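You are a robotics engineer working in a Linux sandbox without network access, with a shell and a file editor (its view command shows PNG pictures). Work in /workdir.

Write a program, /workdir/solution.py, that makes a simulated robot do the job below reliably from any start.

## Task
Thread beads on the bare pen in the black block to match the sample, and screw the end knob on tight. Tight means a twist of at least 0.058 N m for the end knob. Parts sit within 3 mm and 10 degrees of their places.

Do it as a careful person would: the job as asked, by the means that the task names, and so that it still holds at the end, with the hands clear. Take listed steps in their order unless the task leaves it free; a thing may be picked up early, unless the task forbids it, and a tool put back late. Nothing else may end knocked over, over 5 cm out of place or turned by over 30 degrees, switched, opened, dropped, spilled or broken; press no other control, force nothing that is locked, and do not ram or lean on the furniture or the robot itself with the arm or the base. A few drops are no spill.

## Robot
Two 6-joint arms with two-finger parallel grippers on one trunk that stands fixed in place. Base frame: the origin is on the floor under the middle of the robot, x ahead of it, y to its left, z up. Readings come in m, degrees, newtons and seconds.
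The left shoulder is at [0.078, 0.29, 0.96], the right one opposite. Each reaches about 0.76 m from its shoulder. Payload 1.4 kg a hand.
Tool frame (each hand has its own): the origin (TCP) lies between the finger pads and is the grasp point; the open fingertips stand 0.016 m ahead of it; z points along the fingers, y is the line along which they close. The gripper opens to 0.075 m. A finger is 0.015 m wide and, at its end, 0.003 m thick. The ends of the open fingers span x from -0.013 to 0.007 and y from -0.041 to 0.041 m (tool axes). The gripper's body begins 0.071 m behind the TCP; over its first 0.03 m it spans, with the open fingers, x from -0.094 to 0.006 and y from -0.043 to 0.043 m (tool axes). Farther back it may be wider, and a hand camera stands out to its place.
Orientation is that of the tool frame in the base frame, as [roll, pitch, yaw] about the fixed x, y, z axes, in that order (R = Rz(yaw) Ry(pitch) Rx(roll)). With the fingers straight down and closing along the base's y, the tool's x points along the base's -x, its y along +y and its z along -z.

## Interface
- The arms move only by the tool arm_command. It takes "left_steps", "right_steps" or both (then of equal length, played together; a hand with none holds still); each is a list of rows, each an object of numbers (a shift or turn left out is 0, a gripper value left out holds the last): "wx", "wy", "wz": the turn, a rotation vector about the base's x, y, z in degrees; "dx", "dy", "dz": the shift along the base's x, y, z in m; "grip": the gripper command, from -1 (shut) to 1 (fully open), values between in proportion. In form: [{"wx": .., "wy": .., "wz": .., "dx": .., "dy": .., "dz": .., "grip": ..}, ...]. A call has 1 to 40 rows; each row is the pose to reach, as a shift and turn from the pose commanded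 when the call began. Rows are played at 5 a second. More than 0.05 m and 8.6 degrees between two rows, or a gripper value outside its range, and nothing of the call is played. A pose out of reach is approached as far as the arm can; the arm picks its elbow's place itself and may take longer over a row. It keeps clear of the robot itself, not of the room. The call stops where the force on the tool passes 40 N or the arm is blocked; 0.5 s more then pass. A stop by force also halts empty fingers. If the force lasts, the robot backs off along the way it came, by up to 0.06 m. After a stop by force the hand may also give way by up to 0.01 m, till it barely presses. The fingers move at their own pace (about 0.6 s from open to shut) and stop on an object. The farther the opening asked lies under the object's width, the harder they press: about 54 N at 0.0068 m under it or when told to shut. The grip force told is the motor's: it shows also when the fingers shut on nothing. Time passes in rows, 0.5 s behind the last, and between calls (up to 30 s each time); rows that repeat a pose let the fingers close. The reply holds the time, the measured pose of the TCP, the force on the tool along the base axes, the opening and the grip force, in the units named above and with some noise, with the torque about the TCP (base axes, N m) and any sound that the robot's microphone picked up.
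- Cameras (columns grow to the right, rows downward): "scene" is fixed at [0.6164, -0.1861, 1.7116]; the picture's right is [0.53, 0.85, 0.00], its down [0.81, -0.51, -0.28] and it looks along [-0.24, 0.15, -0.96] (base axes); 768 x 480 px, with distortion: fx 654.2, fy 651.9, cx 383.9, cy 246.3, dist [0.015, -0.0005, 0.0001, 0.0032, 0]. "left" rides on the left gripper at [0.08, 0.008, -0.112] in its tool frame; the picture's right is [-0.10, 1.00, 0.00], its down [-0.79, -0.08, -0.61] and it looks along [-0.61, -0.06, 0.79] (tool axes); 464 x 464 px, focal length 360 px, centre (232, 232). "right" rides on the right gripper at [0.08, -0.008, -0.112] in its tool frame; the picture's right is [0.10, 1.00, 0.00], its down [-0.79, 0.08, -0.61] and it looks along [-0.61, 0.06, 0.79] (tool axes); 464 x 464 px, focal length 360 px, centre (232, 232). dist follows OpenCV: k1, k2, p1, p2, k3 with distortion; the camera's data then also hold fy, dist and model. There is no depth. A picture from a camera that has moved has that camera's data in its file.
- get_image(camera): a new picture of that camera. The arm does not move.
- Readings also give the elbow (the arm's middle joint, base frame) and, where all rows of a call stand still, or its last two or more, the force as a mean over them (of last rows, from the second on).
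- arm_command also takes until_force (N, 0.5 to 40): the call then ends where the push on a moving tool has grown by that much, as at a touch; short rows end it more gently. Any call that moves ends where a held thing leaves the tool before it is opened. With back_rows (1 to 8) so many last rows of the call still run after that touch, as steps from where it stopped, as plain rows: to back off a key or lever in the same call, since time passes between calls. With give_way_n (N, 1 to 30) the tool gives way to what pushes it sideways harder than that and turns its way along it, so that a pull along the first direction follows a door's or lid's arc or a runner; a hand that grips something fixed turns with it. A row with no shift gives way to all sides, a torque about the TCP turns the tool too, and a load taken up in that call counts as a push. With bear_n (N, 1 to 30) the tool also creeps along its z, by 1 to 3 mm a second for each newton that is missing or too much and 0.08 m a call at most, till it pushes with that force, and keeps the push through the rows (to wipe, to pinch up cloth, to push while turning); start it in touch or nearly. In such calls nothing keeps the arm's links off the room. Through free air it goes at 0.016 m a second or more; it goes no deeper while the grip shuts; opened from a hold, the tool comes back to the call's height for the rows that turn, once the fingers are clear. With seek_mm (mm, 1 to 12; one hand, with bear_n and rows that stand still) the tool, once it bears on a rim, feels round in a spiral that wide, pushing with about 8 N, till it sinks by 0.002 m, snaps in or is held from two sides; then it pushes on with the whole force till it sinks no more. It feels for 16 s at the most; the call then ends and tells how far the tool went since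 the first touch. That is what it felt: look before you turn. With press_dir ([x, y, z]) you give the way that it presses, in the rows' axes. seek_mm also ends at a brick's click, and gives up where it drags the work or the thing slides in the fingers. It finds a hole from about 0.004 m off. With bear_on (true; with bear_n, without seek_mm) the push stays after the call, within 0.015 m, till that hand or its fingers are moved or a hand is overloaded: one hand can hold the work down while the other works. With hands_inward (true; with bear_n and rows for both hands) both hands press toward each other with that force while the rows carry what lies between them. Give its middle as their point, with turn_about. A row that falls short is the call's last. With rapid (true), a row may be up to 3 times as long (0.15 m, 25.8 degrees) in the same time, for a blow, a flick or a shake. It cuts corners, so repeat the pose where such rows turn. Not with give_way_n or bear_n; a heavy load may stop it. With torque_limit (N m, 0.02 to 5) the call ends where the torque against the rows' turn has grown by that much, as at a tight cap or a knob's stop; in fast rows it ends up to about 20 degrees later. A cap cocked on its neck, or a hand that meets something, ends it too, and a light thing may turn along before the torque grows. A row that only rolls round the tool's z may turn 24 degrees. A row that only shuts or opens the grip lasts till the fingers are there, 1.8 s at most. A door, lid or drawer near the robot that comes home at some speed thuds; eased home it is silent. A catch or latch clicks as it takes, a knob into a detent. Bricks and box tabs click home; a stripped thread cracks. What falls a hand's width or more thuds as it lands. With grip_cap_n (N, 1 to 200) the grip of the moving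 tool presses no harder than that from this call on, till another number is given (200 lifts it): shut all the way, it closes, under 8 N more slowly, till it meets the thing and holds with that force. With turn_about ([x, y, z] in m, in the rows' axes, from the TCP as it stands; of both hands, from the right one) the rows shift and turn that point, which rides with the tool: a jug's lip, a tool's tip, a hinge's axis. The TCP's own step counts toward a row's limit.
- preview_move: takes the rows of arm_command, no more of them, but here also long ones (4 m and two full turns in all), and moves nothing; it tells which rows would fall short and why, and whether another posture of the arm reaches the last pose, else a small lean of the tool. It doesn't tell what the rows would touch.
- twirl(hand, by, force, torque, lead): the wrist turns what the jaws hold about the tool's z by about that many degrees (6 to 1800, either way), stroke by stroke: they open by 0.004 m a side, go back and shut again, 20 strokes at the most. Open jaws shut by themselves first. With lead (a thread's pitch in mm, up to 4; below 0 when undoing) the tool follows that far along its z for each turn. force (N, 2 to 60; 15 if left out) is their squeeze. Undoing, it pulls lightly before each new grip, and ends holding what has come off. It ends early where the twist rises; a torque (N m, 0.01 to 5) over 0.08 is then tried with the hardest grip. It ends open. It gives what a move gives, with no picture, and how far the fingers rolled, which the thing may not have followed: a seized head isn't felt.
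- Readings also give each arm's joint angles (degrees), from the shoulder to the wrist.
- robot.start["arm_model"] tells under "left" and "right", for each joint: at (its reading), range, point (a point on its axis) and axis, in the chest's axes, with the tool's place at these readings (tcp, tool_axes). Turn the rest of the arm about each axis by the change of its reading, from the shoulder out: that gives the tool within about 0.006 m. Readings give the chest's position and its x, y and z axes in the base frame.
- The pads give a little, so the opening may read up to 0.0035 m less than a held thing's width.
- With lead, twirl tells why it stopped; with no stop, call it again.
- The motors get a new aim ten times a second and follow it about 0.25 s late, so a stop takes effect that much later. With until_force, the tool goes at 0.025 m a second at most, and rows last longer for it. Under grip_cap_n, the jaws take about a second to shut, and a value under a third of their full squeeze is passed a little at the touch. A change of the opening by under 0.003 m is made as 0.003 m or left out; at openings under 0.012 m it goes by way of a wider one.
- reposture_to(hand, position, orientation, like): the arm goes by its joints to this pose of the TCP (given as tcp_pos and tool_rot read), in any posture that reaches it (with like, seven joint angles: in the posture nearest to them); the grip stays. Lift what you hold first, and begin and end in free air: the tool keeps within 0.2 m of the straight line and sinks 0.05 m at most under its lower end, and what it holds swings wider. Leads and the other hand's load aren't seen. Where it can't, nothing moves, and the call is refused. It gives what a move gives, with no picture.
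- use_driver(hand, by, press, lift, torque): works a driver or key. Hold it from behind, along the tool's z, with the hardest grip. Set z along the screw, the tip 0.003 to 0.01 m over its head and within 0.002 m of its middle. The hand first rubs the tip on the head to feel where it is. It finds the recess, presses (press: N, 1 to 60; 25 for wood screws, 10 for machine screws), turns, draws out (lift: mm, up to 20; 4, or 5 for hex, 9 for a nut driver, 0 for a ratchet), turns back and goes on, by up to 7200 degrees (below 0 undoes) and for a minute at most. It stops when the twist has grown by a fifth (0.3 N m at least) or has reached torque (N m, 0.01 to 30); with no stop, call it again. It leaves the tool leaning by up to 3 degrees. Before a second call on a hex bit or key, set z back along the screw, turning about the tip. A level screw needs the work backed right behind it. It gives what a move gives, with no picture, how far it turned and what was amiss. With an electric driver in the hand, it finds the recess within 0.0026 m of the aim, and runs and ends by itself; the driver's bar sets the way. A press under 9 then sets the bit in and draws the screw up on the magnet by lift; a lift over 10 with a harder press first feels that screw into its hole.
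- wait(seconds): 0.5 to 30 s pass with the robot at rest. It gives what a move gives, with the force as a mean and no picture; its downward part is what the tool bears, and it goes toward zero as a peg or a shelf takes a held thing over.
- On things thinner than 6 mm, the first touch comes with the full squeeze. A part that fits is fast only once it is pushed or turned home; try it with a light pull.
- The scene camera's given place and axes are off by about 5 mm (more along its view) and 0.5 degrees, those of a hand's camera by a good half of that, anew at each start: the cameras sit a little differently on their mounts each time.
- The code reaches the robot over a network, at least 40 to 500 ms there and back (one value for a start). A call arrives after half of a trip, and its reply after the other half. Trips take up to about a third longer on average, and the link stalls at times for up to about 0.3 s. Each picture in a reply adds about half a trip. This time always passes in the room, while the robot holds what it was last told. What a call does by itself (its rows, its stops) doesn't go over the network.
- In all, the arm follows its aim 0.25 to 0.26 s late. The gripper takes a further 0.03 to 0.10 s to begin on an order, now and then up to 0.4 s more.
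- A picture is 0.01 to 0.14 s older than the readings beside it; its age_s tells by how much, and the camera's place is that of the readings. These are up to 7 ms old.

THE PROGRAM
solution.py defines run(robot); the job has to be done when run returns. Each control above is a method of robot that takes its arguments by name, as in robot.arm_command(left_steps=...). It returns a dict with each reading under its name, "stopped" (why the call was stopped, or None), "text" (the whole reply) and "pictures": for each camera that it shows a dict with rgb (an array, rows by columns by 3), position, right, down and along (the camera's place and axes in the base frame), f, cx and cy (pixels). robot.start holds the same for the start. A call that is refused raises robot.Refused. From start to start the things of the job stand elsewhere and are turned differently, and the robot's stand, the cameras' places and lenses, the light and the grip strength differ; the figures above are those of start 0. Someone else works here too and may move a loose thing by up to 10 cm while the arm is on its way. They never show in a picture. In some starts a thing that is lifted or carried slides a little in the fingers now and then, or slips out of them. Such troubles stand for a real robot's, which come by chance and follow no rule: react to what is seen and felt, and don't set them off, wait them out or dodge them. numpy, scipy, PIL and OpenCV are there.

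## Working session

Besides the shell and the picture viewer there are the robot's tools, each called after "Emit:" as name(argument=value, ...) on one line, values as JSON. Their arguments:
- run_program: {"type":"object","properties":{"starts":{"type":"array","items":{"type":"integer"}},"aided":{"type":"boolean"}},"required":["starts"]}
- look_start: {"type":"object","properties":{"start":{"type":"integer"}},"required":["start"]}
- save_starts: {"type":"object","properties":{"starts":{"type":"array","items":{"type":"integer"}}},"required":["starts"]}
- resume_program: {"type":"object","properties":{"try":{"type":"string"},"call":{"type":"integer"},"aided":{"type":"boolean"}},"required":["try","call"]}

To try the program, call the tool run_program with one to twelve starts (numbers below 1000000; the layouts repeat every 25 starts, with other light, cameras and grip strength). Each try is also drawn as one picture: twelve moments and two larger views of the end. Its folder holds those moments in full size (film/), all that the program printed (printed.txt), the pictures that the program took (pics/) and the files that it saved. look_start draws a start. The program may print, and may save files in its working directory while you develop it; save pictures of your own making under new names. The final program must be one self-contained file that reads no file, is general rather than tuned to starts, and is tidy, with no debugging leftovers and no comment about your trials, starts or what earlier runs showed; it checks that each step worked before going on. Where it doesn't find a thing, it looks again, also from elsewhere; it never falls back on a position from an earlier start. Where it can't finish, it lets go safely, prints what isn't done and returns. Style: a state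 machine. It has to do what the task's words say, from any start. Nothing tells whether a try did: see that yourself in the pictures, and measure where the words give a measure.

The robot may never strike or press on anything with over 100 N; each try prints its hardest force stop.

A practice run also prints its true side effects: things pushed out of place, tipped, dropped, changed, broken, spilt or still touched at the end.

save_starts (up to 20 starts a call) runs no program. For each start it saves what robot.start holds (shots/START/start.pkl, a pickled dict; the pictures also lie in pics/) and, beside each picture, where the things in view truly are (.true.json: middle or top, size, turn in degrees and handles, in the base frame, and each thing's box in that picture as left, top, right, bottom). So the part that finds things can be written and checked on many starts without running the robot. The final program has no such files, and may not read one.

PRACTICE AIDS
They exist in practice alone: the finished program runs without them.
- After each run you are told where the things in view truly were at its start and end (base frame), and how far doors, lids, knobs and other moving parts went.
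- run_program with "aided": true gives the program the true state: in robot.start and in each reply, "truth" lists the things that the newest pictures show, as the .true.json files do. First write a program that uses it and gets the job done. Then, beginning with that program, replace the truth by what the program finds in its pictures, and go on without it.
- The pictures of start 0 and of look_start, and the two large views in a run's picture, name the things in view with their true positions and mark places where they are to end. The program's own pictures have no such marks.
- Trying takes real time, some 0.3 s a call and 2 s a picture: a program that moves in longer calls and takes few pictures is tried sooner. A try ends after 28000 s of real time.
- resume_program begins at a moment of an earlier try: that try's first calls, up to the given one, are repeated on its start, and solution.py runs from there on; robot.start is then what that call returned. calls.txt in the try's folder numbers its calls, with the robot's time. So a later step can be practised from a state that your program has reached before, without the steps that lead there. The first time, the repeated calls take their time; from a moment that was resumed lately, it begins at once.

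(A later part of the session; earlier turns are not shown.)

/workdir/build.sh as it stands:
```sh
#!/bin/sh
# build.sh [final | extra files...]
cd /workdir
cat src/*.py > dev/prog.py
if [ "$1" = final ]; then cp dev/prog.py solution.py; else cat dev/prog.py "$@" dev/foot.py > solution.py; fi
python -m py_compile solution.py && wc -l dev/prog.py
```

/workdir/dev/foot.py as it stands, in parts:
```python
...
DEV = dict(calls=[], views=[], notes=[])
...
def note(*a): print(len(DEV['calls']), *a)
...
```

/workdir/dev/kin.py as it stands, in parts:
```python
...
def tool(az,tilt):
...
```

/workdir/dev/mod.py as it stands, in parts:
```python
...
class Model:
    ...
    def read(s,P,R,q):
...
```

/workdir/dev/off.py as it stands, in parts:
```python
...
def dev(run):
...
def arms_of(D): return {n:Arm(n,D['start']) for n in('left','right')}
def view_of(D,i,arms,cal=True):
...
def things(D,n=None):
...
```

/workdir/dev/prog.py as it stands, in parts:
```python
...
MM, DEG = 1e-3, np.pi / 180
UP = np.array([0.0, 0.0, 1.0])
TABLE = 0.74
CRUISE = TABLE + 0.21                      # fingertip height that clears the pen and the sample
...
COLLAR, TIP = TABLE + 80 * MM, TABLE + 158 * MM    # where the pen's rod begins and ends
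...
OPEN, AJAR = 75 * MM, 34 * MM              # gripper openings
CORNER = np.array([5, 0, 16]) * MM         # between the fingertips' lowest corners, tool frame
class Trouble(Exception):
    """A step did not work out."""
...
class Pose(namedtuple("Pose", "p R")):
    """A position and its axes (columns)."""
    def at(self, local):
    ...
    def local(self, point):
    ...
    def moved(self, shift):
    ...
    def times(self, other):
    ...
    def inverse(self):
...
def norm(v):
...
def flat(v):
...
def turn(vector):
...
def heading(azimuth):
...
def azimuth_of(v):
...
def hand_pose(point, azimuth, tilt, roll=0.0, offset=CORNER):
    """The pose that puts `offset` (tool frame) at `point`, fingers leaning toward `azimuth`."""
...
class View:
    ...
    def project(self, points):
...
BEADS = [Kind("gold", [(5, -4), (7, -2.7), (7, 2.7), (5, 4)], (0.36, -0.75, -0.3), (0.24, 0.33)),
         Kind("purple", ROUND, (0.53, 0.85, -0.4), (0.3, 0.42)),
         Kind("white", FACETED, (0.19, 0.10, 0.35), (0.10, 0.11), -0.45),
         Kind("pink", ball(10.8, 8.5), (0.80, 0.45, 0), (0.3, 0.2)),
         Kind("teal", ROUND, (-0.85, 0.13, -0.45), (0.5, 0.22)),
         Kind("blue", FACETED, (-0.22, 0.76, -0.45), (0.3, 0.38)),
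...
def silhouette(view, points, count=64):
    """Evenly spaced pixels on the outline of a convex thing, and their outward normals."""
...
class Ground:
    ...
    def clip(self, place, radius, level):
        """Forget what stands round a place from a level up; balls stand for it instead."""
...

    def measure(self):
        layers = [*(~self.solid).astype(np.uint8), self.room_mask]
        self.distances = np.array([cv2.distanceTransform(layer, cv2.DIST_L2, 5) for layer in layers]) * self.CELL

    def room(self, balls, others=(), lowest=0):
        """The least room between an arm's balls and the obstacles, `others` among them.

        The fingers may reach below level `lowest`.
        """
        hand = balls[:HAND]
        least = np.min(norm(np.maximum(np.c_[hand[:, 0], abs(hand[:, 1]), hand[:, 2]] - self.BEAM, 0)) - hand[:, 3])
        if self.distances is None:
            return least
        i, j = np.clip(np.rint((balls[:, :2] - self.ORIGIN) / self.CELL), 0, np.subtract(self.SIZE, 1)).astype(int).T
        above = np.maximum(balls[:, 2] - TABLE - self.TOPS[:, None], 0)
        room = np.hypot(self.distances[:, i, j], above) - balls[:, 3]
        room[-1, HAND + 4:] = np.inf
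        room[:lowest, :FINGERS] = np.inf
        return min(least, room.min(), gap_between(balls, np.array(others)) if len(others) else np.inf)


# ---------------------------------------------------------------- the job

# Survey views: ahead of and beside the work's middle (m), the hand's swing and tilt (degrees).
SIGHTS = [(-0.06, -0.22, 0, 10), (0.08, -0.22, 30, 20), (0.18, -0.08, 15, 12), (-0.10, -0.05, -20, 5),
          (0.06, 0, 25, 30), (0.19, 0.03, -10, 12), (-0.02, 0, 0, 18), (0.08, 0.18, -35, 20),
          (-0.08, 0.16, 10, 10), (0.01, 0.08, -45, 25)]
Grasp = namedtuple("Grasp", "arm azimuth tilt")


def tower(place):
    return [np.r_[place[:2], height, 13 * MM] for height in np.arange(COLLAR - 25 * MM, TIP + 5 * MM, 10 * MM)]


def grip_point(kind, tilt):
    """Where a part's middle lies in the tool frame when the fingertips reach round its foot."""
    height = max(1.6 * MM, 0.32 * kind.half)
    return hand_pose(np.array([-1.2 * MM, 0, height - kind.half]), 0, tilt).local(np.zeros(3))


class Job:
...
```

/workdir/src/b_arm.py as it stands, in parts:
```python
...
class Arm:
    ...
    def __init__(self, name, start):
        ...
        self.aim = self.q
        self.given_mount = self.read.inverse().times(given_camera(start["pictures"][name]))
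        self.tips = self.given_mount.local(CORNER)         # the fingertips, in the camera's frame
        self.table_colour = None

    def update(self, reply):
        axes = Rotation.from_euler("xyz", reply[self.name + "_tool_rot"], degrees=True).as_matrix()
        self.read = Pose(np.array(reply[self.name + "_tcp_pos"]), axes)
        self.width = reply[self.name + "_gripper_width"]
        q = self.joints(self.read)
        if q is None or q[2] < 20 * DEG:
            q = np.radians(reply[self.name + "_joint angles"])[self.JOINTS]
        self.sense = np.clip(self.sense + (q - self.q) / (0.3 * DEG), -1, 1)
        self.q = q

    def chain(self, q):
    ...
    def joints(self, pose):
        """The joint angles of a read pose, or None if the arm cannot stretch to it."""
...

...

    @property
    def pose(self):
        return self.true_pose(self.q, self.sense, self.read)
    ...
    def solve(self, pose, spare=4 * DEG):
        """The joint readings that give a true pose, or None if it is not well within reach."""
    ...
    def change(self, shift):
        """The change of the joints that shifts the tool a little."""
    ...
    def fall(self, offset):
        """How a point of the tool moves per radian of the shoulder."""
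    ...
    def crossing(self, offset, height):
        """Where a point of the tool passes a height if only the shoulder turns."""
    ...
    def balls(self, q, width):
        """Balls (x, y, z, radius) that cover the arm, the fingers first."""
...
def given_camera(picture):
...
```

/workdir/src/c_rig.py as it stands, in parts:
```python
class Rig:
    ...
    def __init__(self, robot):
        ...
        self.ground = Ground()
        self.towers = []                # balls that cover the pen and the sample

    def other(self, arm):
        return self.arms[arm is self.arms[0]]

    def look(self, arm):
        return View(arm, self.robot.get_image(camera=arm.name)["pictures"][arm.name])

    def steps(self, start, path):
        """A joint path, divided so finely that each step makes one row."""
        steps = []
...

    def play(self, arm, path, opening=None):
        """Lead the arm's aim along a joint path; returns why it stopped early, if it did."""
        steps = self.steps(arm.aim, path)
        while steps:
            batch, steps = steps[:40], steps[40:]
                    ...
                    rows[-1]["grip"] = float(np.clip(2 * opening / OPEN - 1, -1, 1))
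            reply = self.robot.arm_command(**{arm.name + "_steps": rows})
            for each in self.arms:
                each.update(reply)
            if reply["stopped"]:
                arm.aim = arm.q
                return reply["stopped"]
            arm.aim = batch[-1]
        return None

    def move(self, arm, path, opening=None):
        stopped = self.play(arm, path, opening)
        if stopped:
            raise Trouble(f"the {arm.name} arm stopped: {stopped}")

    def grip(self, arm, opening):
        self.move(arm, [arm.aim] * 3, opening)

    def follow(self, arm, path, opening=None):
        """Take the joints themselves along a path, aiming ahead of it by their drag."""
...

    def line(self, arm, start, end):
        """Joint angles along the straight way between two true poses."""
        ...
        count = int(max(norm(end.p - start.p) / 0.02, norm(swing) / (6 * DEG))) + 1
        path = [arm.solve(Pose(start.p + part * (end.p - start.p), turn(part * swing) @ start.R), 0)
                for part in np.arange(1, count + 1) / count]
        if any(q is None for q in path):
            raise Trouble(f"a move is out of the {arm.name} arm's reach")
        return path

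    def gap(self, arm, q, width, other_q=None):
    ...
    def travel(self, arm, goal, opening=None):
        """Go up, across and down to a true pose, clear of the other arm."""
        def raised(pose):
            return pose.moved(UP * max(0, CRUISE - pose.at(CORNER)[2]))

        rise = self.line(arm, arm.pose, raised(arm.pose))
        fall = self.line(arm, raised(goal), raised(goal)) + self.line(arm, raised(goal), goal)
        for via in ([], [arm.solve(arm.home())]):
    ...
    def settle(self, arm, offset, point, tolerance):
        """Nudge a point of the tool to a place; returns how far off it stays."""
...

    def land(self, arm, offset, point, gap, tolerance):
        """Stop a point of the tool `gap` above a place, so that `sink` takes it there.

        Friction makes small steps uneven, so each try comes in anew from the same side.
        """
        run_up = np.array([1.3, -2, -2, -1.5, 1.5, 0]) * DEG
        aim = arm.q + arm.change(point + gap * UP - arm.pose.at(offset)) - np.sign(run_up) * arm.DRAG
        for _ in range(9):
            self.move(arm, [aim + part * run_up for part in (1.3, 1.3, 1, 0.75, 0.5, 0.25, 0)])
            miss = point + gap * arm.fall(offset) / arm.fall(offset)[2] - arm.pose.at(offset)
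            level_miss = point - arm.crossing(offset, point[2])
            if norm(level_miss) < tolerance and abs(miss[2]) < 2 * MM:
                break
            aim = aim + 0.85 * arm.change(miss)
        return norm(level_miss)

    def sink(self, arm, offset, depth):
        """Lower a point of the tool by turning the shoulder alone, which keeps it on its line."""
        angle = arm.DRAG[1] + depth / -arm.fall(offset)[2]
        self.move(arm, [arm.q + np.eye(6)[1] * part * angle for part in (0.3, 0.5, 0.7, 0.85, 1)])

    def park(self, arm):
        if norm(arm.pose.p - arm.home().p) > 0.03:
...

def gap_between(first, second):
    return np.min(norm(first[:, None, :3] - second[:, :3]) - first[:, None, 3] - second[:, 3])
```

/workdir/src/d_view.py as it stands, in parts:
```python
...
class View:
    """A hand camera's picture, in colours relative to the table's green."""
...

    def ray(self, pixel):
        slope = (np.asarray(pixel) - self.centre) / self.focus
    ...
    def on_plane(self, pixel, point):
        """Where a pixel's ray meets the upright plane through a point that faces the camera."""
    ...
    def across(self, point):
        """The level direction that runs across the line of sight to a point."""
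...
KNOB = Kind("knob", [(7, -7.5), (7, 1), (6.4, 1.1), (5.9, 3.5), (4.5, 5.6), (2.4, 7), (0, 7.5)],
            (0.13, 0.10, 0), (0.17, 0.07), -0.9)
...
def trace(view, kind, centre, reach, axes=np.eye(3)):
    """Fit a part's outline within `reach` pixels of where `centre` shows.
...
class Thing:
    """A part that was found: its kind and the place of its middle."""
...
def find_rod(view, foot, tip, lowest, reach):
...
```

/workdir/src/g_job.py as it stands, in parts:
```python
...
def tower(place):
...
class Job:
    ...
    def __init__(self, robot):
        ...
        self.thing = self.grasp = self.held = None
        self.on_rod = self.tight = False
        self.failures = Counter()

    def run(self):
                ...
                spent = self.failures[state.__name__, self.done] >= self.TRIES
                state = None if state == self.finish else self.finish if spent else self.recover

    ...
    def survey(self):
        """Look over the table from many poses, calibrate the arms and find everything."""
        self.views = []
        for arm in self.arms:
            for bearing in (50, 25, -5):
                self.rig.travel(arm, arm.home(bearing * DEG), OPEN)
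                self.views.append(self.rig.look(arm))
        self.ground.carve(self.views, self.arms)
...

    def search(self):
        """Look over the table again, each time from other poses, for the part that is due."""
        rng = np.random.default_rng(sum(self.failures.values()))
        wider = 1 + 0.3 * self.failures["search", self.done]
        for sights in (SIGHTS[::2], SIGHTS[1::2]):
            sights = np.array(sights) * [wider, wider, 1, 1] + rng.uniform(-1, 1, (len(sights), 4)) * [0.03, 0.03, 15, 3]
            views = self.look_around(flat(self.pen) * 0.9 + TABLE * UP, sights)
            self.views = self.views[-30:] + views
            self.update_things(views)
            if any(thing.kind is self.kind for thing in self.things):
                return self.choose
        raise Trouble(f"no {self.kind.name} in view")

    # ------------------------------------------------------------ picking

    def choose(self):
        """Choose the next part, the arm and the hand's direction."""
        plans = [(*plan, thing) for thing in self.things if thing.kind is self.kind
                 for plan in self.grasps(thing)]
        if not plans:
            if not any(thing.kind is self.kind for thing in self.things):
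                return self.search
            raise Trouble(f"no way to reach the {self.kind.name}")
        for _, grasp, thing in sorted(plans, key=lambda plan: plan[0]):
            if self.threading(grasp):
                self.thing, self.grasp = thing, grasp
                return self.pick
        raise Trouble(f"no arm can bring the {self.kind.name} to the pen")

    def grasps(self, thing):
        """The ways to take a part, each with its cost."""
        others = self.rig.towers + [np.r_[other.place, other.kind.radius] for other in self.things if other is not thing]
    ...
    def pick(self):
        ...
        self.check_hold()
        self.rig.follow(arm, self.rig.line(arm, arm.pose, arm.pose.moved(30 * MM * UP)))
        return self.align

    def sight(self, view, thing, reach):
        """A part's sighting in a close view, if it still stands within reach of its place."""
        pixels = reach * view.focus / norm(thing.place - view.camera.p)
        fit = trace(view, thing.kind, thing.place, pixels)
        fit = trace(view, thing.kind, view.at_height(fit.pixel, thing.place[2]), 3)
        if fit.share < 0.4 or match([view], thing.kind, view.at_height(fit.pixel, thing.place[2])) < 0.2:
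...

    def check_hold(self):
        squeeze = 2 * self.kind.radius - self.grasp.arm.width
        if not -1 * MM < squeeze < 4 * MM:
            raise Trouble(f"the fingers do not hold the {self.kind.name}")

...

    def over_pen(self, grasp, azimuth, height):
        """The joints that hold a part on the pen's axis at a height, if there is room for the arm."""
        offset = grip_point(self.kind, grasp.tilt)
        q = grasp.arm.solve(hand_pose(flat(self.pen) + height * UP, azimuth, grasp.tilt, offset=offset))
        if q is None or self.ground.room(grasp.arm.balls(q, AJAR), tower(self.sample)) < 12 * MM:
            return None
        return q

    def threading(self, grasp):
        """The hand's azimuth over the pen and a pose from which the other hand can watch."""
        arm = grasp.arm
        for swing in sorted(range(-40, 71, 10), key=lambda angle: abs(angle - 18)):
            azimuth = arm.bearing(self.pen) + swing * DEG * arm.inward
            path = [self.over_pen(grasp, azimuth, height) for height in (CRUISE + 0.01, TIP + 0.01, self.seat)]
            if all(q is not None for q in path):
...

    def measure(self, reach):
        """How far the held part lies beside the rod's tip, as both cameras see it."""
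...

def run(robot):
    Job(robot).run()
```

```bash
cd /workdir; python - <<'E'
import re
def sub(fn,a,b,cnt=1):
    s=open(fn).read(); assert s.count(a)>=1,(fn,a); open(fn,'w').write(s.replace(a,b,cnt))
f='src/b_arm.py'
sub(f,'''        self.given_mount = self.read.inverse().times(given_camera(start["pictures"][name]))
        self.tips = self.given_mount.local(CORNER)         # the fingertips, in the camera's frame
        self.table_colour = None

    def update(self, reply):
        axes''','''        self.table_colour = None
        self.fit_camera(start["pictures"][name])

    def fit_camera(self, picture):
        self.given_mount = self.read.inverse().times(given_camera(picture))
        self.tips = self.given_mount.local(CORNER)         # the fingertips, in the camera's frame

    def update(self, reply, aims=()):
        """Take new readings; the aims on the way there tell on which side each joint's play lies."""
        axes''')
sub(f,'''        self.sense = np.clip(self.sense + (q - self.q) / (0.3 * DEG), -1, 1)
        self.q = q
''','''        for aim, slack in [(aim, 2 * self.DRAG) for aim in aims] + [(q, 0)]:
            dragged = np.clip(self.q, aim - slack, aim + slack)
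            self.q, self.sense = dragged, np.clip(self.sense + (dragged - self.q) / (0.17 * DEG), -1, 1)
''')
f='src/c_rig.py'
sub(f,'''        self.towers = []                # balls that cover the pen and the sample
''','''        self.towers = []                # balls that cover the pen and the sample

    def anchor(self, arm):
        """Command the arm to where it stands, so that its aim is known exactly."""
        orientation = Rotation.from_matrix(arm.read.R).as_euler("xyz", degrees=True)
        reply = self.robot.reposture_to(hand=arm.name, position=arm.read.p.tolist(), orientation=orientation.tolist(),
                                        like=np.insert(arm.q / DEG, 2, 0).tolist())
        arm.aim = arm.q
        arm.update(reply)
''')
sub(f,'''    def play(self, arm, path, opening=None):
        """Lead the arm's aim along a joint path; returns why it stopped early, if it did."""
        steps = self.steps(arm.aim, path)
''','''    def move(self, arm, path, opening=None, **options):
        """Lead the arm's aim along a joint path and let it come to rest."""
        steps = self.steps(arm.aim, [*path, path[-1]])
''')
sub(f,'''            reply = self.robot.arm_command(**{arm.name + "_steps": rows})
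            for each in self.arms:
                each.update(reply)
            if reply["stopped"]:
                arm.aim = arm.q
                return reply["stopped"]
            arm.aim = batch[-1]
        return None

    def move(self, arm, path, opening=None):
        stopped = self.play(arm, path, opening)
        if stopped:
            raise Trouble(f"the {arm.name} arm stopped: {stopped}")

    def grip(self, arm, opening):
        self.move(arm, [arm.aim] * 3, opening)
''','''            reply = self.robot.arm_command(**{arm.name + "_steps": rows}, **options)
            arm.update(reply, batch)
            self.other(arm).update(reply)
            if reply["stopped"] or abs(arm.q - batch[-1]).max() > 5 * DEG:
                arm.aim = arm.q
                raise Trouble(f"the {arm.name} arm stopped: {reply['stopped'] or 'it fell short'}")
            arm.aim = batch[-1]

    def grip(self, arm, opening, force=200):
        self.move(arm, [arm.aim] * 2, opening, grip_cap_n=force)
''')
s=open(f).read()
a=s.index('    def land('); b=s.index('    def park(')
s=s[:a]+'''    def land(self, arm, offset, point, gap, tolerance):
        """Stop a point of the tool `gap` above a place, so that `sink` takes it there.

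        Friction makes small steps uneven, so each try comes in briskly from the same side.
        """
        run_up = np.array([2.6, -5, 4, -3, 3, 0]) * DEG
        stop = point + gap * arm.fall(offset) / arm.fall(offset)[2]
        aim = arm.q + arm.change(stop - arm.pose.at(offset)) - np.sign(run_up) * arm.DRAG
        for attempt in range(8):
            self.move(arm, [aim + part * run_up for part in (1, 1, 2 / 3, 1 / 3, 0)])
            miss = stop - arm.pose.at(offset)
            note("    land", miss * 1e3, (point - arm.crossing(offset, point[2])) * 1e3)
            if norm(point - arm.crossing(offset, point[2])) < tolerance and abs(miss[2]) < 2.5 * MM:
                break
            aim = aim + arm.change(miss) * (0.5 if attempt else 1)

    def sink(self, arm, offset, height):
        """Lower a point of the tool by turning the shoulder alone, which keeps it on its line."""
        angle = arm.DRAG[1] + (height - arm.pose.at(offset)[2]) / arm.fall(offset)[2]
        self.move(arm, [arm.q + np.eye(6)[1] * part * angle for part in (0.3, 0.5, 0.7, 0.85, 1)])

'''+s[b:]
open(f,'w').write(s)

f='src/g_job.py'
s=open(f).read()
a=s.index('    def search(self):'); b=s.index('    # ------------------------------------------------------------ picking')
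s=s[:a]+'''    def search(self):
        """Look over the table again, each time from other poses."""
        self.searches += 1
        wider = 1 + 0.15 * self.failures["choose", self.done]
        sights = np.array(SIGHTS[self.searches % 2::2]) * [wider, wider, 1, 1]
        sights += np.random.default_rng(self.searches).uniform(-1, 1, sights.shape) * [0.03, 0.03, 15, 3]
        views = self.look_around(flat(self.pen) * 0.9 + TABLE * UP, sights)
        self.views = self.views[-30:] + views
        self.update_things(views)
        return self.inspect

    def seated(self, view, number):
        """How far from its nominal place a view shows a threaded bead, or None if it is not there."""
        kind, rest = self.order[number], self.rest(number)
        place = view.on_plane(trace(view, kind, rest, view.pixels(8 * MM, rest)).pixel, rest)
        note("  seated", view.id, kind.name, (place - rest) * 1e3, "%.2f" % match([view], kind, place))
        return place - rest if match([view], kind, place) > 0.3 and abs(place - rest)[2] < 5 * MM else None

    def inspect(self):
        """Count the beads that sit on the pen and go on from there."""
        views, beads = self.side_views(self.pen, 2), 0
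        while beads < len(self.order) - 1 and all(self.seated(view, beads) is not None for view in views):
            beads += 1
        if self.done < len(self.order):
            self.done = beads
            return self.choose
        if beads < len(self.order) - 1:
            raise Trouble(f"the {self.order[beads].name} bead does not show under the knob")
        return self.finish if self.tight else self.screw

'''+s[b:]
a=s.index('    def choose(self):'); b=s.index('    def grasps(')
s=s[:a]+'''    def choose(self):
        """Choose the next part, the arm and the hand's direction."""
        plans = sorted([(*plan, thing) for thing in self.things if thing.kind is self.kind
                        for plan in self.grasps(thing)], key=lambda plan: plan[0])
        if not plans:
            raise Trouble(f"no {self.kind.name} is in view and within reach")
        direct = (plan for plan in plans if self.threading(plan[1].arm, plan[1].tilt))
        _, self.grasp, self.thing = next(direct, plans[0])
        note("  chose", self.thing.place * 1e3, self.grasp.arm.name, (self.grasp.azimuth - self.grasp.arm.bearing(self.thing.place)) / DEG, self.grasp.tilt / DEG)
        return self.pick

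'''+s[b:]
a=s.index('    def measure(self, reach):'); b=s.index('def run(robot)')
s=s[:a]+'''    def measure(self):
        """Where the held part has to go to meet the rod's tip, as both cameras see it."""
        arm = self.grasp.arm
        part, sides, offsets, heights = arm.pose.at(self.held), [], [], []
        for view in (self.rig.look(arm), self.rig.look(self.rig.other(arm))):
            fit = trace(view, self.kind, part, view.pixels(5 * MM, part))
            shift, side = view.on_plane(fit.pixel, part) - part, view.across(self.tip)
            bead = self.seated(view, self.done - 1) if TIP - self.seat < 20 * MM else None
            guess, reach = (0, 9 * MM) if bead is None else (bead @ side, 2 * MM)
            rod, clear = find_rod(view, self.foot, self.tip + guess * side, self.seat + 2 * MM, reach)
            note("  ", view.id, "part", 1e3 * shift, "%.2f" % fit.share, "rod %.1f %.3f" % ((guess + rod) * 1e3, clear))
            if fit.share < 0.2 or (clear < 0.01 and bead is None):
                raise Trouble(f"the {view.arm.name} camera does not show the {self.kind.name} over the rod")
            sides.append(side[:2])
            offsets.append(guess + rod * (clear > 0.01) - shift @ side)
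            heights.append(0 if bead is None else bead[2] - shift[2])
        return self.tip + np.r_[np.linalg.solve(sides, offsets), self.kind.half + heights[0]]

    def align(self):
        """Carry the part over the rod and set it on the tip."""
        arm, _, tilt = self.grasp
        azimuth, watch = self.threading(arm, tilt)
        target = self.tip + self.kind.half * UP
        self.rig.travel(arm, hand_pose(target + 25 * MM * UP, azimuth, tilt, offset=self.held))
        self.rig.travel(self.rig.other(arm), watch, OPEN)
        retry = self.failures["align", self.done]
        trial = (retry + 1) // 2 * (-1) ** retry * MM * heading(azimuth)
        for tolerance in [3 * MM] + [0.4 * MM] * 5:
            self.check_hold()
            self.rig.land(arm, self.held, target, 7 * MM, tolerance)
            target = self.measure() + trial
            miss = norm(target - arm.crossing(self.held, target[2]))
            note("  miss %.2f" % (miss * 1e3), (target - self.tip) * 1e3)
            if miss < 0.6 * MM:
                break
        else:
            raise Trouble("the part does not line up with the rod")
        depth, least = (7 * MM, 2.5 * MM) if self.kind is KNOB else (9 * MM, 5.5 * MM)
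        self.rig.sink(arm, self.held, target[2] - depth)
        off = arm.pose.at(self.held) - self.measure()
        note("  sunk", (arm.pose.at(self.held) - target) * 1e3, off * 1e3)
        if -off[2] < least or norm(off[:2]) > 3 * MM:
            raise Trouble(f"the {self.kind.name} did not go onto the rod")
        return self.lower

    def lower(self):
        """Take the part down the rod, which stands the pen upright, and let go."""
        arm = self.grasp.arm
        start, place = arm.pose, arm.pose.at(self.held)
        height = min(place[2], self.rest(self.done)[2] + 3 * MM)
        end = flat(place + (self.foot - place) * (place[2] - height) / (place[2] - self.foot[2])) + height * UP
        if self.kind is KNOB:
            end = flat(self.pen) + (place[2] - 2 * MM) * UP
        self.held = None
        self.rig.follow(arm, self.rig.line(arm, start, start.moved(end - place)))
        self.let_go(arm)
        return self.confirm

    def let_go(self, arm):
        self.rig.grip(arm, max(AJAR, arm.width))
        self.held = None
        self.rig.rise(arm)

    def confirm(self):
        if self.kind is not KNOB and self.seated(self.rig.look(self.rig.other(self.grasp.arm)), self.done) is None:
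            raise Trouble(f"the {self.kind.name} bead is not on the pen")
        print(f"{self.kind.name} is on the rod")
        self.done += 1
        return self.choose if self.done < len(self.order) else self.screw

    # ------------------------------------------------------------ screwing

    def arc(self, arm, tilt, azimuths, height):
        """The joints that take the fingertips round the pen's axis; None where there is no room."""
        return [self.over_pen(arm, azimuth, tilt, height, grip_point(KNOB, tilt)) for azimuth in azimuths]

    def stroke_plan(self):
        """The arm, tilt and azimuths of the widest clockwise stroke, and a pose to watch it from."""
        plans = []
        for arm, tilt in product(self.arms, np.radians([40, 35, 45, 30, 50])):
            azimuths = arm.bearing(self.pen) - np.radians(np.arange(-60, 61, 5))
            free = [q is not None for q in self.arc(arm, tilt, azimuths, TIP + 10 * MM)]
            for first, count in product(range(len(azimuths)), (15, 13, 11, 9, 7)):
                if sum(free[first:first + count]) == count:
                    cost = -count + abs(first + count // 2 - 12) / 3 + abs(tilt / DEG - 40) / 5 + 5 * arm.distance(self.pen)
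                    plans.append((cost, arm, tilt, azimuths[first:first + count]))
        for _, arm, tilt, azimuths in sorted(plans, key=lambda plan: plan[0]):
            path = self.arc(arm, tilt, azimuths[::2], TIP)
            if all(q is not None for q in path):
                around = self.rig.other(arm).bearing(self.pen) + np.radians([0, -20, 20, -40, 40, -60]) * arm.inward
                watch = self.watch_pose(arm, path, COLLAR, around)
                if watch is not None:
                    return arm, tilt, azimuths, watch
        raise Trouble("there is no room to turn the knob")

    def screw(self):
        """Turn the knob stroke by stroke until it drags the block along.

        Most of a stroke is made with a light grip that slips on the seated knob; only its last
        degrees are made with the full grip. The block resists with well over the twist asked for.
        """
        for each in self.arms:
            self.rig.park(each)
        arm, tilt, azimuths, watch = self.stroke_plan()
        note("  stroke", arm.name, tilt / DEG, (azimuths[[0, -1]] - arm.bearing(self.pen)) / DEG)
        watcher, offset = self.rig.other(arm), grip_point(KNOB, tilt)
        knob = flat(self.pen) + (self.rest(-1)[2] + 0.5 * MM) * UP
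        self.rig.travel(watcher, watch, OPEN)
        self.rig.travel(arm, hand_pose(knob + 20 * MM * UP, azimuths[0], tilt, offset=offset), AJAR)
        bead = self.seated(self.rig.look(arm), len(self.order) - 2)
        if bead is None:
            raise Trouble("the pen is not where it was")
        knob[2] += bead[2]
        start = block_turn(self.rig.look(watcher), self.pen, np.arange(0, 90, 1) * DEG)[0]

        def swing(angles, lift):
            return [self.rig.joints(arm, hand_pose(knob + lift * UP, azimuth, tilt, offset=offset)) for azimuth in angles]

        for stroke in range(int(10 * 2 * np.pi / np.ptp(azimuths))):
            self.rig.follow(arm, swing(azimuths[::-1] if stroke else azimuths[:1], 2 * MM) + swing(azimuths[:1], 0))
            note("  back", (arm.pose.at(offset) - knob) * 1e3)
            self.rig.settle(arm, offset, knob, 1.8 * MM)
            self.rig.grip(arm, 0, 14)
            note("  grip", (arm.pose.at(offset) - knob) * 1e3, arm.width * 1e3, DEV['calls'][-1][2][arm.name + '_grasp_force'])
            if not 11 * MM < arm.width < 16 * MM:
                self.done -= arm.width < 8 * MM
                raise Trouble("the fingers do not hold the knob")
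            self.rig.follow(arm, swing(azimuths[1:-3], -3 * MM))
            self.rig.grip(arm, 0)
            self.rig.follow(arm, swing(azimuths[-3:], -3 * MM))
            note("  end ", (arm.pose.at(offset) - knob) * 1e3, arm.width * 1e3)
            self.rig.grip(arm, AJAR)
            angle, score = block_turn(self.rig.look(watcher), self.pen, start + np.arange(-25, 8, 1) * DEG)
            note("stroke", stroke, "block %.1f %.2f" % ((angle - start) / DEG, score))
            if start - angle > 3.5 * DEG:
                self.tight = True
                self.rig.rise(arm)
                return self.inspect
        raise Trouble("the knob does not get tight")

    # ------------------------------------------------------------ troubles and the end

    def set_down(self):
        """Stand the held part on a free spot from which an arm can thread it."""
        arm, _, tilt = self.grasp
        others = [np.r_[other.place, 0.025] for other in self.things] + self.rig.towers
        for distance, swing in product((0.13, 0.17, 0.21, 0.25), np.radians([0, 20, -20, 40, -40, 60, -60])):
            place = flat(self.pen) - distance * heading(azimuth_of(self.pen) + swing) + self.kind.levels[0] * UP
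            pose = hand_pose(place, arm.bearing(place), tilt, offset=self.held)
            q = arm.solve(pose)
            if q is not None and self.ground.room(arm.balls(q, OPEN), others) > 0.01:
                self.rig.park(self.rig.other(arm))
                self.rig.travel(arm, pose.moved(5 * MM * UP))
                self.rig.sink(arm, self.held, place[2] - 2 * MM)
                self.things.append(Thing(self.kind, flat(arm.pose.at(self.held)) + place[2] * UP))
                self.let_go(arm)
                return self.choose
        raise Trouble("there is no free spot on the table")

    def recover(self):
        """Get the hands clear, then try again or look at how things stand."""
        holder = self.grasp.arm if self.held is not None and self.holding() else None
        for arm in self.arms:
            if arm is holder:
                self.rig.rise(arm)
            else:
                self.rig.grip(arm, max(AJAR, arm.width))
                self.rig.rise(arm)
            self.rig.anchor(arm)
        if holder:
            return self.set_down if self.failures["align", self.done] % 3 == 0 else self.align
        self.held = None
        return self.search if self.order else self.survey

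    def finish(self):
        """Put down what is still held, clear the hands and tell how far the job got."""
        for step in [self.put_back] + [lambda arm=arm: self.let_go(arm) for arm in self.arms] + \\
                [lambda arm=arm: self.rig.park(arm) for arm in self.arms]:
            try:
                step()
            except (Trouble, self.rig.robot.Refused) as trouble:
                print(f"finish: {trouble}")
        left = [kind.name for kind in self.order[self.done:]] if self.order else ["everything"]
        print("done: the beads match the sample and the knob is tight" if self.tight and not left
              else "not done: " + ", ".join(left + ["tightening"]))

    def put_back(self):
        if self.held is not None and self.holding():
            self.set_down()


'''+s[b:]
s=s.replace('''    def over_pen(self, grasp, azimuth, height):
        """The joints that hold a part on the pen's axis at a height, if there is room for the arm."""
        offset = grip_point(self.kind, grasp.tilt)
        q = grasp.arm.solve(hand_pose(flat(self.pen) + height * UP, azimuth, grasp.tilt, offset=offset))
        if q is None or self.ground.room(grasp.arm.balls(q, AJAR), tower(self.sample)) < 12 * MM:
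            return None
        return q

    def threading(self, grasp):
        """The hand's azimuth over the pen and a pose from which the other hand can watch."""
        arm = grasp.arm
''','''    def over_pen(self, arm, azimuth, tilt, height, offset):
        """The joints that hold a part on the pen's axis at a height, if there is room for the arm."""
        q = arm.solve(hand_pose(flat(self.pen) + height * UP, azimuth, tilt, offset=offset))
        if q is None or self.ground.room(arm.balls(q, AJAR), tower(self.sample)) < 12 * MM:
            return None
        return q

    def threading(self, arm, tilt):
        """The hand's azimuth over the pen and a pose from which the other hand can watch."""
        offset = grip_point(self.kind, tilt)
''')
s=s.replace('''self.over_pen(grasp, azimuth, height) for height in (CRUISE + 0.01, TIP + 0.01, self.seat)]''','''self.over_pen(arm, azimuth, tilt, height, offset) for height in (CRUISE + 0.01, TIP + 0.01, self.seat)]''')
s=s.replace('''    def check_hold(self):
        squeeze = 2 * self.kind.radius - self.grasp.arm.width
        if not -1 * MM < squeeze < 4 * MM:
''','''    def holding(self):
        return -1 * MM < 2 * self.kind.radius - self.grasp.arm.width < 4 * MM

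    def check_hold(self):
        if not self.holding():
''')
s=s.replace('''        pixels = reach * view.focus / norm(thing.place - view.camera.p)
        fit = trace(view, thing.kind, thing.place, pixels)
''','''        fit = trace(view, thing.kind, thing.place, view.pixels(reach, thing.place))
''')
s=s.replace('''30 * MM * UP)))
        return self.align
''','''30 * MM * UP)))
        return self.align if self.threading(arm, tilt) else self.set_down
''')
s=s.replace('''        self.on_rod = self.tight = False
        self.failures = Counter()
''','''        self.tight = False
        self.failures, self.searches = Counter(), 0
''')
s=s.replace('''    @property
    def foot(self):''','''    def rest(self, number):
        """Where the middle of a part belongs."""
        tops = np.cumsum([2 * kind.half for kind in self.order])
        return flat(self.pen) + (COLLAR + tops[number] - self.order[number].half) * UP

    @property
    def foot(self):''')
s=s.replace('''        self.views = []
        for arm in self.arms:
            for bearing in (50''','''        self.views = []
        for arm in self.arms:
            self.rig.anchor(arm)
            arm.fit_camera(self.rig.picture(arm))
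            for bearing in (50''')
s=s.replace("state = None if state == self.finish else self.finish if spent else self.recover","state = self.finish if spent else self.recover")
open(f,'w').write(s)

f='src/c_rig.py'
sub(f,'''    def look(self, arm):
        return View(arm, self.robot.get_image(camera=arm.name)["pictures"][arm.name])
''','''    def picture(self, arm):
        return self.robot.get_image(camera=arm.name)["pictures"][arm.name]

    def look(self, arm):
        return View(arm, self.picture(arm))
''')
sub(f,'''    def line(self, arm, start, end):''','''    def joints(self, arm, pose):
        q = arm.solve(pose, 0)
        if q is None:
            raise Trouble(f"a move is out of the {arm.name} arm's reach")
        return q

    def line(self, arm, start, end):''')
sub(f,'''        path = [arm.solve(Pose(start.p + part * (end.p - start.p), turn(part * swing) @ start.R), 0)
                for part in np.arange(1, count + 1) / count]
        if any(q is None for q in path):
            raise Trouble(f"a move is out of the {arm.name} arm's reach")
        return path
''','''        return [self.joints(arm, Pose(start.p + part * (end.p - start.p), turn(part * swing) @ start.R))
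                for part in np.arange(1, count + 1) / count]

    def rise(self, arm):
        if arm.pose.at(CORNER)[2] < CRUISE - 5 * MM:
            self.follow(arm, self.line(arm, arm.pose, raised(arm.pose)))
''')
sub(f,'''        def raised(pose):
            return pose.moved(UP * max(0, CRUISE - pose.at(CORNER)[2]))

''','')
sub(f,'''def gap_between(''','''def raised(pose):
    return pose.moved(UP * max(0, CRUISE - pose.at(CORNER)[2]))


def gap_between(''')
f='src/d_view.py'
sub(f,'''    def ray(self, pixel):''','''    def pixels(self, length, point):
        """How large a length shows at a point."""
        return length * self.focus / norm(point - self.camera.p)

    def ray(self, pixel):''')
E
./build.sh
```

```text
1336 dev/prog.py
```

Emit:
run_program(starts=[106], aided=true)

```text
start 106: the program ran to its end; ended at 732 s after 276 calls; force stops 0; side effects: none; picture: runs/026_start106/film.png
truly, at the start (base frame, m): gold spacer bead middle [0.436, 0.107, 0.744], turned 61.0 degrees; purple round bead middle [0.338, 0.128, 0.747], turned 28.0 degrees; white faceted bead middle [0.359, 0.07, 0.745], turned 133.0 degrees; pink melon bead middle [0.411, -0.137, 0.748], turned 125.0 degrees; teal round bead middle [0.314, -0.113, 0.747], turned 179.0 degrees; gold spacer bead middle [0.544, -0.015, 0.744], turned -180.0 degrees; end knob middle [0.353, -0.007, 0.748], turned -10.0 degrees; bare pen middle [0.511, 0.06, 0.822], turned -90.0 degrees; pin board middle [0.479, 0.19, 0.747], turned -90.0 degrees; pen block middle [0.511, 0.06, 0.764], turned -90.0 degrees; pin board middle [0.479, -0.07, 0.747], turned -90.0 degrees; blue faceted bead middle [0.505, -0.07, 0.755], turned -90.0 degrees; sample stand middle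 [0.525, 0.276, 0.823], turned -95.0 degrees; yellow round bead middle [0.557, 0.19, 0.757], turned -90.0 degrees; sliding lid middle [0.466, 0.462, 0.749], turned 0.0 degrees
truly, at the end (base frame, m): gold spacer bead middle [0.511, 0.061, 0.824], turned 40.0 degrees; purple round bead middle [0.378, 0.094, 0.747], turned 27.0 degrees; white faceted bead middle [0.406, -0.013, 0.745], turned 125.0 degrees; pink melon bead middle [0.411, -0.137, 0.748], turned 125.0 degrees; teal round bead middle [0.314, -0.113, 0.747], turned 179.0 degrees; gold spacer bead middle [0.544, -0.015, 0.744], turned -180.0 degrees; end knob middle [0.353, -0.007, 0.748], turned -10.0 degrees; sample stand middle [0.525, 0.276, 0.823], turned -95.0 degrees; pin board middle [0.479, 0.19, 0.747], turned -90.0 degrees; sliding lid middle [0.466, 0.462, 0.749], turned 0.0 degrees; yellow round bead middle [0.557, 0.19, 0.757], turned -90.0 degrees; bare pen middle [0.511, 0.061, 0.822], turned -90.0 degrees; pen block middle [0.511, 0.06, 0.764], turned -90.0 degrees; pin board middle [0.479, -0.07, 0.747], turned -90.0 degrees; blue faceted bead middle [0.505, -0.07, 0.755], turned -90.0 degrees
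   0. ]
87    33 part [0.7 0.6 0.6] 0.62 rod 2.5 0.102
87    34 part [-0.5  0.3  0. ] 0.34 rod -0.6 0.090
87   miss 1.80 [1.6 0.5 4. ]
88     land [-0.5  0.3 -1. ] [-0.4  0.2  0. ]
89     land [-0.   0.2  0.2] [-0.   0.2  0. ]
91    35 part [-0.5 -0.4  0.4] 0.58 rod 2.4 0.105
91    36 part [-0.2  0.1 -0. ] 0.34 rod -0.7 0.100
91   miss 1.94 [2.2 2.1 4. ]
92     land [ 0.4 -0.3 -0. ] [ 0.4 -0.3  0. ]
93     land [-0.5 -0.2 -0.9] [-0.4 -0.2  0. ]
94     land [-0.4 -0.1 -0.6] [-0.3 -0.1  0. ]
96    37 part [-0.7 -0.6  0.9] 0.61 rod 2.2 0.102
96    38 part [-0.8  0.4  0. ] 0.34 rod -0.2 0.099
96   miss 0.24 [2.4 2.1 4. ]
99    39 part [0.7 0.6 0.6] 0.61 rod 3.1 0.081
99    40 part [-0.8  0.5 -0.2] 0.33 rod 0.4 0.084
99   sunk [-1.1  1.  -8.3] [-0.3  1.5 -8.3]
103   seated 41 gold [-0.6  0.3  0.7] 0.78
gold is on the rod
103   chose [320.2 133.1 747. ] left 0.0 35.0
pick: the fingers do not get to the part
151   seated 54 gold [ 0.6  1.  -0.1] 0.79
151   seated 55 gold [-0.   0.7 -0.2] 0.75
151   seated 54 purple [ -3.4  -6.2 -10. ] 0.00
151   chose [320.1 133.4 747. ] left 0.0 35.0
pick: the fingers do not get to the part
198   seated 68 gold [0.5 0.9 0.1] 0.74
198   seated 69 gold [-0.   0.7  0.3] 0.75
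198   seated 68 purple [ -3.8  -7.2 -10. ] 0.00
198   chose [319.9 133.5 747. ] left 0.0 35.0
213     land [ 0.3  0.  -0.5] [ 0.5 -0.1  0. ]
215    73 part [-0.2 -0.1  0.7] 0.94 rod 1.9 0.100
215    74 part [-2.1  1.1  4.2] 0.00 rod 0.7 0.099
align: the right camera does not show the purple over the rod
222     land [ 0.6  0.3 -0.7] [0.8 0.2 0. ]
224    75 part [0.2 0.1 0.5] 0.94 rod 2.2 0.101
224    76 part [-3.5  1.9  2.8] 0.00 rod 0.7 0.081
align: the right camera does not show the purple over the rod
231     land [-0.2 -0.2 -1.3] [ 0.1 -0.3  0. ]
233    77 part [-0.1 -0.1  0.7] 0.94 rod 2.0 0.098
233    78 part [-3.   1.6  3.2] 0.03 rod 0.7 0.081
align: the right camera does not show the purple over the rod
243   chose [361.3  99.1 747. ] left 0.0 35.0
256     land [ 0.3  0.1 -1.6] [ 0.6 -0.   0. ]
258    82 part [-0.  -0.   1.1] 0.91 rod 1.9 0.102
258    83 part [-0.8  0.4  2.6] 0.00 rod 0.9 0.112
align: the right camera does not show the purple over the rod
265     land [-0.  -0.2 -1. ] [ 0.2 -0.3  0. ]
267    84 part [0.2 0.1 1.1] 0.91 rod 1.8 0.099
267    85 part [-1.3  0.7  2.6] 0.05 rod 0.6 0.098
align: the right camera does not show the purple over the rod
not done: purple, white, pink, teal, gold, knob, tightening
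calls 276 views 86 real 192 cpu 16
```

```bash
cd /workdir; head -24 runs/026_start106/printed.txt; cat > dev/w1.py <<'E'
from off import *
import sys
D=dev(sys.argv[1]); A=arms_of(D); ims=[]
def fix(D,A):
    for n,(fn,k,r) in enumerate(D['calls']):
        if fn=='reposture_to' and D['calls'][n+1][0]=='get_image' and n<30: pass
for i in map(int,sys.argv[2:]):
    V=view_of(D,i,A); v=D['views'][i]
    own=v['width']<0.03 or 'pick' in v['tag'][-2:]
    if own: c=V.project(V.tool.at(CORNER)); R=45
    else:
        o=[j for j in range(i) if D['views'][j]['arm']!=v['arm']][-1]; O=view_of(D,o,A); V=view_of(D,i,A); c=V.project(O.tool.at(CORNER)); R=30
    x,y=np.int32(c); im=cv2.copyMakeBorder(V.rgb,99,99,99,99,0)[99+y-R:99+y+R,99+x-R:99+x+R][::-1,::-1]
    im=cv2.resize(im,(330,330),interpolation=cv2.INTER_CUBIC); cv2.putText(im,str(i),(5,20),0,.7,(255,255,0),2); ims.append(im)
while len(ims)%4: ims.append(0*ims[0])
cv2.imwrite('a.png',np.vstack([np.hstack(ims[i:i+4]) for i in range(0,len(ims),4)])[...,::-1])
E
cd dev; python w1.py 026 33 35 34 36 73 74 82 83; cat > w4.py <<'E'
from off import *
import sys
D=dev(sys.argv[1]); A=arms_of(D); lo,hi=int(sys.argv[2]),int(sys.argv[3])
for n,a in A.items():
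    v=[v for v in D['views'] if v['arm']==n and v['call']<=hi][-1]; a.errors=v['errors']
for n,(fn,k,r) in enumerate(D['calls'][:hi]):
    if fn!='get_image':
        for name,arm in A.items():
            arm.update(r)
            if n>=lo and name+'_steps' in k:
                w=k[name+'_steps'][-1]
                print(n,name[0],len(k[name+'_steps']),'cmd',np.array([w['dx'],w['dy'],w['dz']])*1e3,'corner',arm.pose.at(CORNER)*1e3,r[name+'_contact_force'],arm.width)
    elif n>=lo: print(n,fn)
E
python w4.py 026 104 120
```

```text
sample: gold, purple, white, pink, teal, gold, knob
66   chose [417.8 114.4 744. ] left 0.0 35.0
78     land [ 0.1  0.  -1. ] [ 0.4 -0.1  0. ]
80    31 part [-0.4 -0.3  0.8] 0.59 rod 2.6 0.106
80    32 part [-0.9  0.5 -0. ] 0.36 rod -0.3 0.094
80   miss 3.36 [2.5 1.9 4. ]
81     land [ 0.4  0.2 -0.6] [0.5 0.2 0. ]
82     land [-0.9 -0.1  0.3] [-0.9 -0.1  0. ]
83     land [-0.6 -0.6 -1.3] [-0.4 -0.6  0. ]
84     land [0.8 0.3 0.7] [0.7 0.3 0. ]
85     land [-0.2 -0.   0.7] [-0.3 -0.   0. ]
87    33 part [0.7 0.6 0.6] 0.62 rod 2.5 0.102
87    34 part [-0.5  0.3  0. ] 0.34 rod -0.6 0.090
87   miss 1.80 [1.6 0.5 4. ]
88     land [-0.5  0.3 -1. ] [-0.4  0.2  0. ]
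89     land [-0.   0.2  0.2] [-0.   0.2  0. ]
91    35 part [-0.5 -0.4  0.4] 0.58 rod 2.4 0.105
91    36 part [-0.2  0.1 -0. ] 0.34 rod -0.7 0.100
91   miss 1.94 [2.2 2.1 4. ]
92     land [ 0.4 -0.3 -0. ] [ 0.4 -0.3  0. ]
93     land [-0.5 -0.2 -0.9] [-0.4 -0.2  0. ]
94     land [-0.4 -0.1 -0.6] [-0.3 -0.1  0. ]
96    37 part [-0.7 -0.6  0.9] 0.61 rod 2.2 0.102
96    38 part [-0.8  0.4  0. ] 0.34 rod -0.2 0.099
104 l 40 cmd [-182.51   60.09 -110.92] corner [317.85 135.36 852.89] [0.9, 0.7, 1.6] 0.0337
105 l 9 cmd [ -1.69   0.71 -56.72] corner [316.79 136.27 795.66] [-0.8, 0.4, 1.4] 0.0337
106 get_image
107 l 7 cmd [  1.39   2.51 -38.55] corner [317.73 135.56 756.17] [-0.2, -0.6, 2.7] 0.0337
108 get_image
109 l 3 cmd [  1.21  -1.41 -16.24] corner [319.57 134.22 740.96] [0.0, -0.7, 2.9] 0.0337
110 l 2 cmd [ 6.29 -3.47  1.21] corner [319.25 134.66 739.32] [-3.1, 1.8, 3.4] 0.0337
111 l 2 cmd [-1.39  1.21 -2.14] corner [319.11 134.81 739.01] [-4.9, 3.0, 7.1] 0.0337
112 l 2 cmd [ 0.26  0.19 -0.88] corner [319.2  134.92 739.01] [-4.0, 1.2, 4.5] 0.0337
113 l 2 cmd [ 0.09 -0.02 -0.76] corner [319.17 134.75 738.73] [-4.7, 3.0, 8.9] 0.0337
114 l 2 cmd [-0.15  0.28 -0.57] corner [319.21 134.93 738.76] [-5.3, 2.4, 6.9] 0.0337
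115 l 2 cmd [-0.13  0.1  -0.46] corner [318.95 135.17 738.62] [-4.8, 2.3, 7.3] 0.0337
116 l 2 cmd [-0.97  0.56 -0.78] corner [319.25 134.82 738.69] [-3.8, 2.7, 7.7] 0.0337
117 l 3 cmd [0. 0. 0.] corner [319.18 134.84 738.58] [-3.8, 1.9, 8.1] 0.0337
118 l 27 cmd [  2.32  -0.2  222.7 ] corner [318.73 135.21 949.23] [-0.2, -0.1, -2.2] 0.0337
```

View /workdir/dev/a.png

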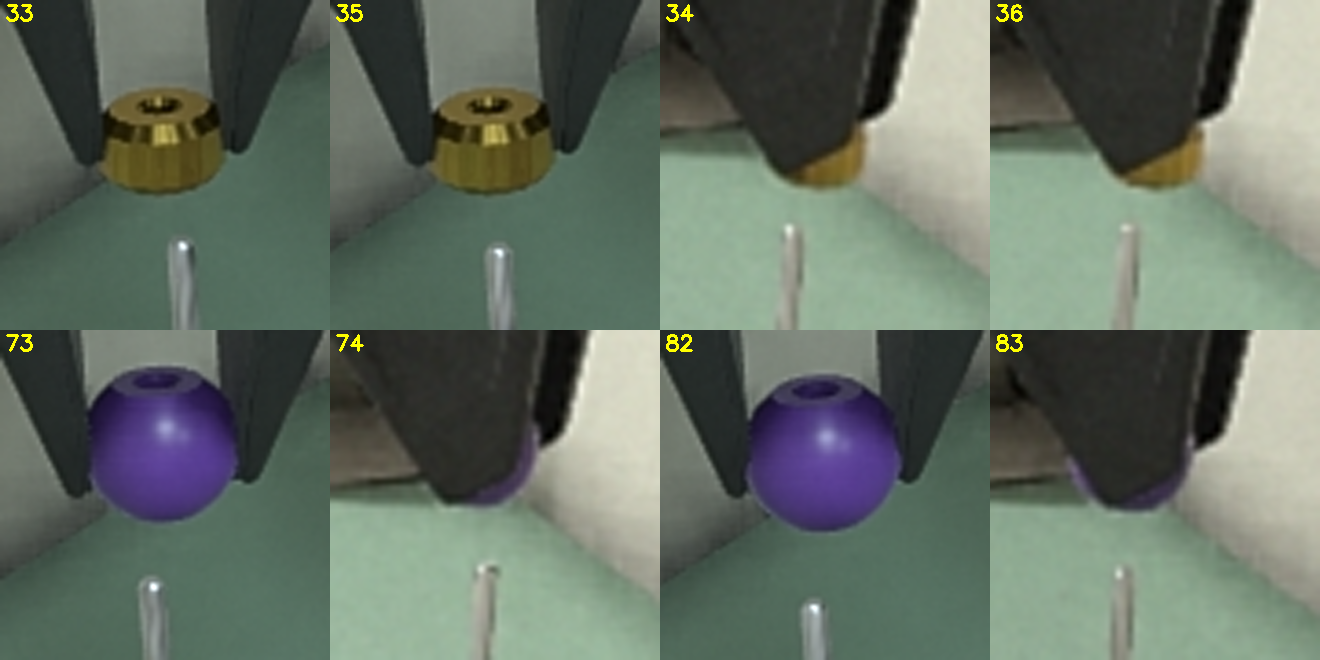

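```bash
cd /workdir/dev; cat > w5.py <<'E'
from off import *
import sys
D=dev('026'); A=arms_of(D)
for t in D['start']['truth']:
    print(t['name'],t.get('size'),t.get('foot_top_z'))
print([ (i,v['width']) for i,v in enumerate(D['views']) if v['width']<0.03])
ims=[]
for i,k,sz in ((33,0,1),(35,0,1),(73,1,1),(30,0,1)):
    V=view_of(D,i,A); kind=BEADS[k]
    c=V.tool.at(grip_point(kind,35*DEG)); fit=trace(V,kind,c,10); c2=V.on_plane(fit.pixel,c)
    x,y=np.int32(fit.pixel); R=30; Z=10
    im=cv2.resize(V.rgb[y-R:y+R,x-R:x+R],None,fx=Z,fy=Z,interpolation=cv2.INTER_CUBIC); im=np.uint8(255*(im/255.)**.7)
    rim,_=silhouette(V,c2+kind.points)
    for p in rim: cv2.circle(im,tuple(np.int32((p-[x-R,y-R]+.5)*Z)),2,(255,0,0),-1)
    ims.append(im[::-1,::-1]); print(i,norm(c-V.camera.p),fit)
cv2.imwrite('a.png',np.vstack([np.hstack(ims[:2]),np.hstack(ims[2:])])[...,::-1])
E
python w5.py
```

```text
gold spacer bead [0.014, 0.014, 0.008] [0.74, 0.748]
purple round bead [0.017, 0.017, 0.014] [0.74, 0.754]
white faceted bead [0.018, 0.018, 0.01] [0.74, 0.75]
pink melon bead [0.022, 0.022, 0.017] [0.74, 0.757]
teal round bead [0.017, 0.017, 0.014] [0.74, 0.754]
gold spacer bead [0.014, 0.014, 0.008] [0.74, 0.748]
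end knob [0.014, 0.014, 0.015] [0.74, 0.755]
bare pen [0.013, 0.013, 0.152] [0.746, 0.898]
pin board [0.04, 0.2, 0.015] [0.74, 0.755]
pen block [0.07, 0.07, 0.048] [0.74, 0.788]
pin board [0.04, 0.2, 0.015] [0.74, 0.755]
blue faceted bead [0.018, 0.018, 0.01] [0.75, 0.76]
sample stand [0.07, 0.07, 0.167] [0.74, 0.907]
yellow round bead [0.017, 0.017, 0.014] [0.75, 0.764]
sliding lid [0.188, 0.126, 0.019] [0.74, 0.759]
[(31, 0.0126), (33, 0.0126), (35, 0.0126), (37, 0.0126), (39, 0.0126), (73, 0.0151), (75, 0.0151), (77, 0.0151), (82, 0.0151), (84, 0.0151)]
33 0.14363700155590628 Fit(pixel=array([228.38, 192.3 ]), share=np.float64(0.671875), score=np.float64(0.33500314973367745))
35 0.1436366791967316 Fit(pixel=array([228.46, 192.75]), share=np.float64(0.609375), score=np.float64(0.32685849631174646))
73 0.14271623288143293 Fit(pixel=array([230.34, 199.96]), share=np.float64(0.90625), score=np.float64(0.5343594909611864))
30 0.14363377302844632 Fit(pixel=array([226.98, 195.62]), share=np.float64(0.625), score=np.float64(0.2992924853290723))
```

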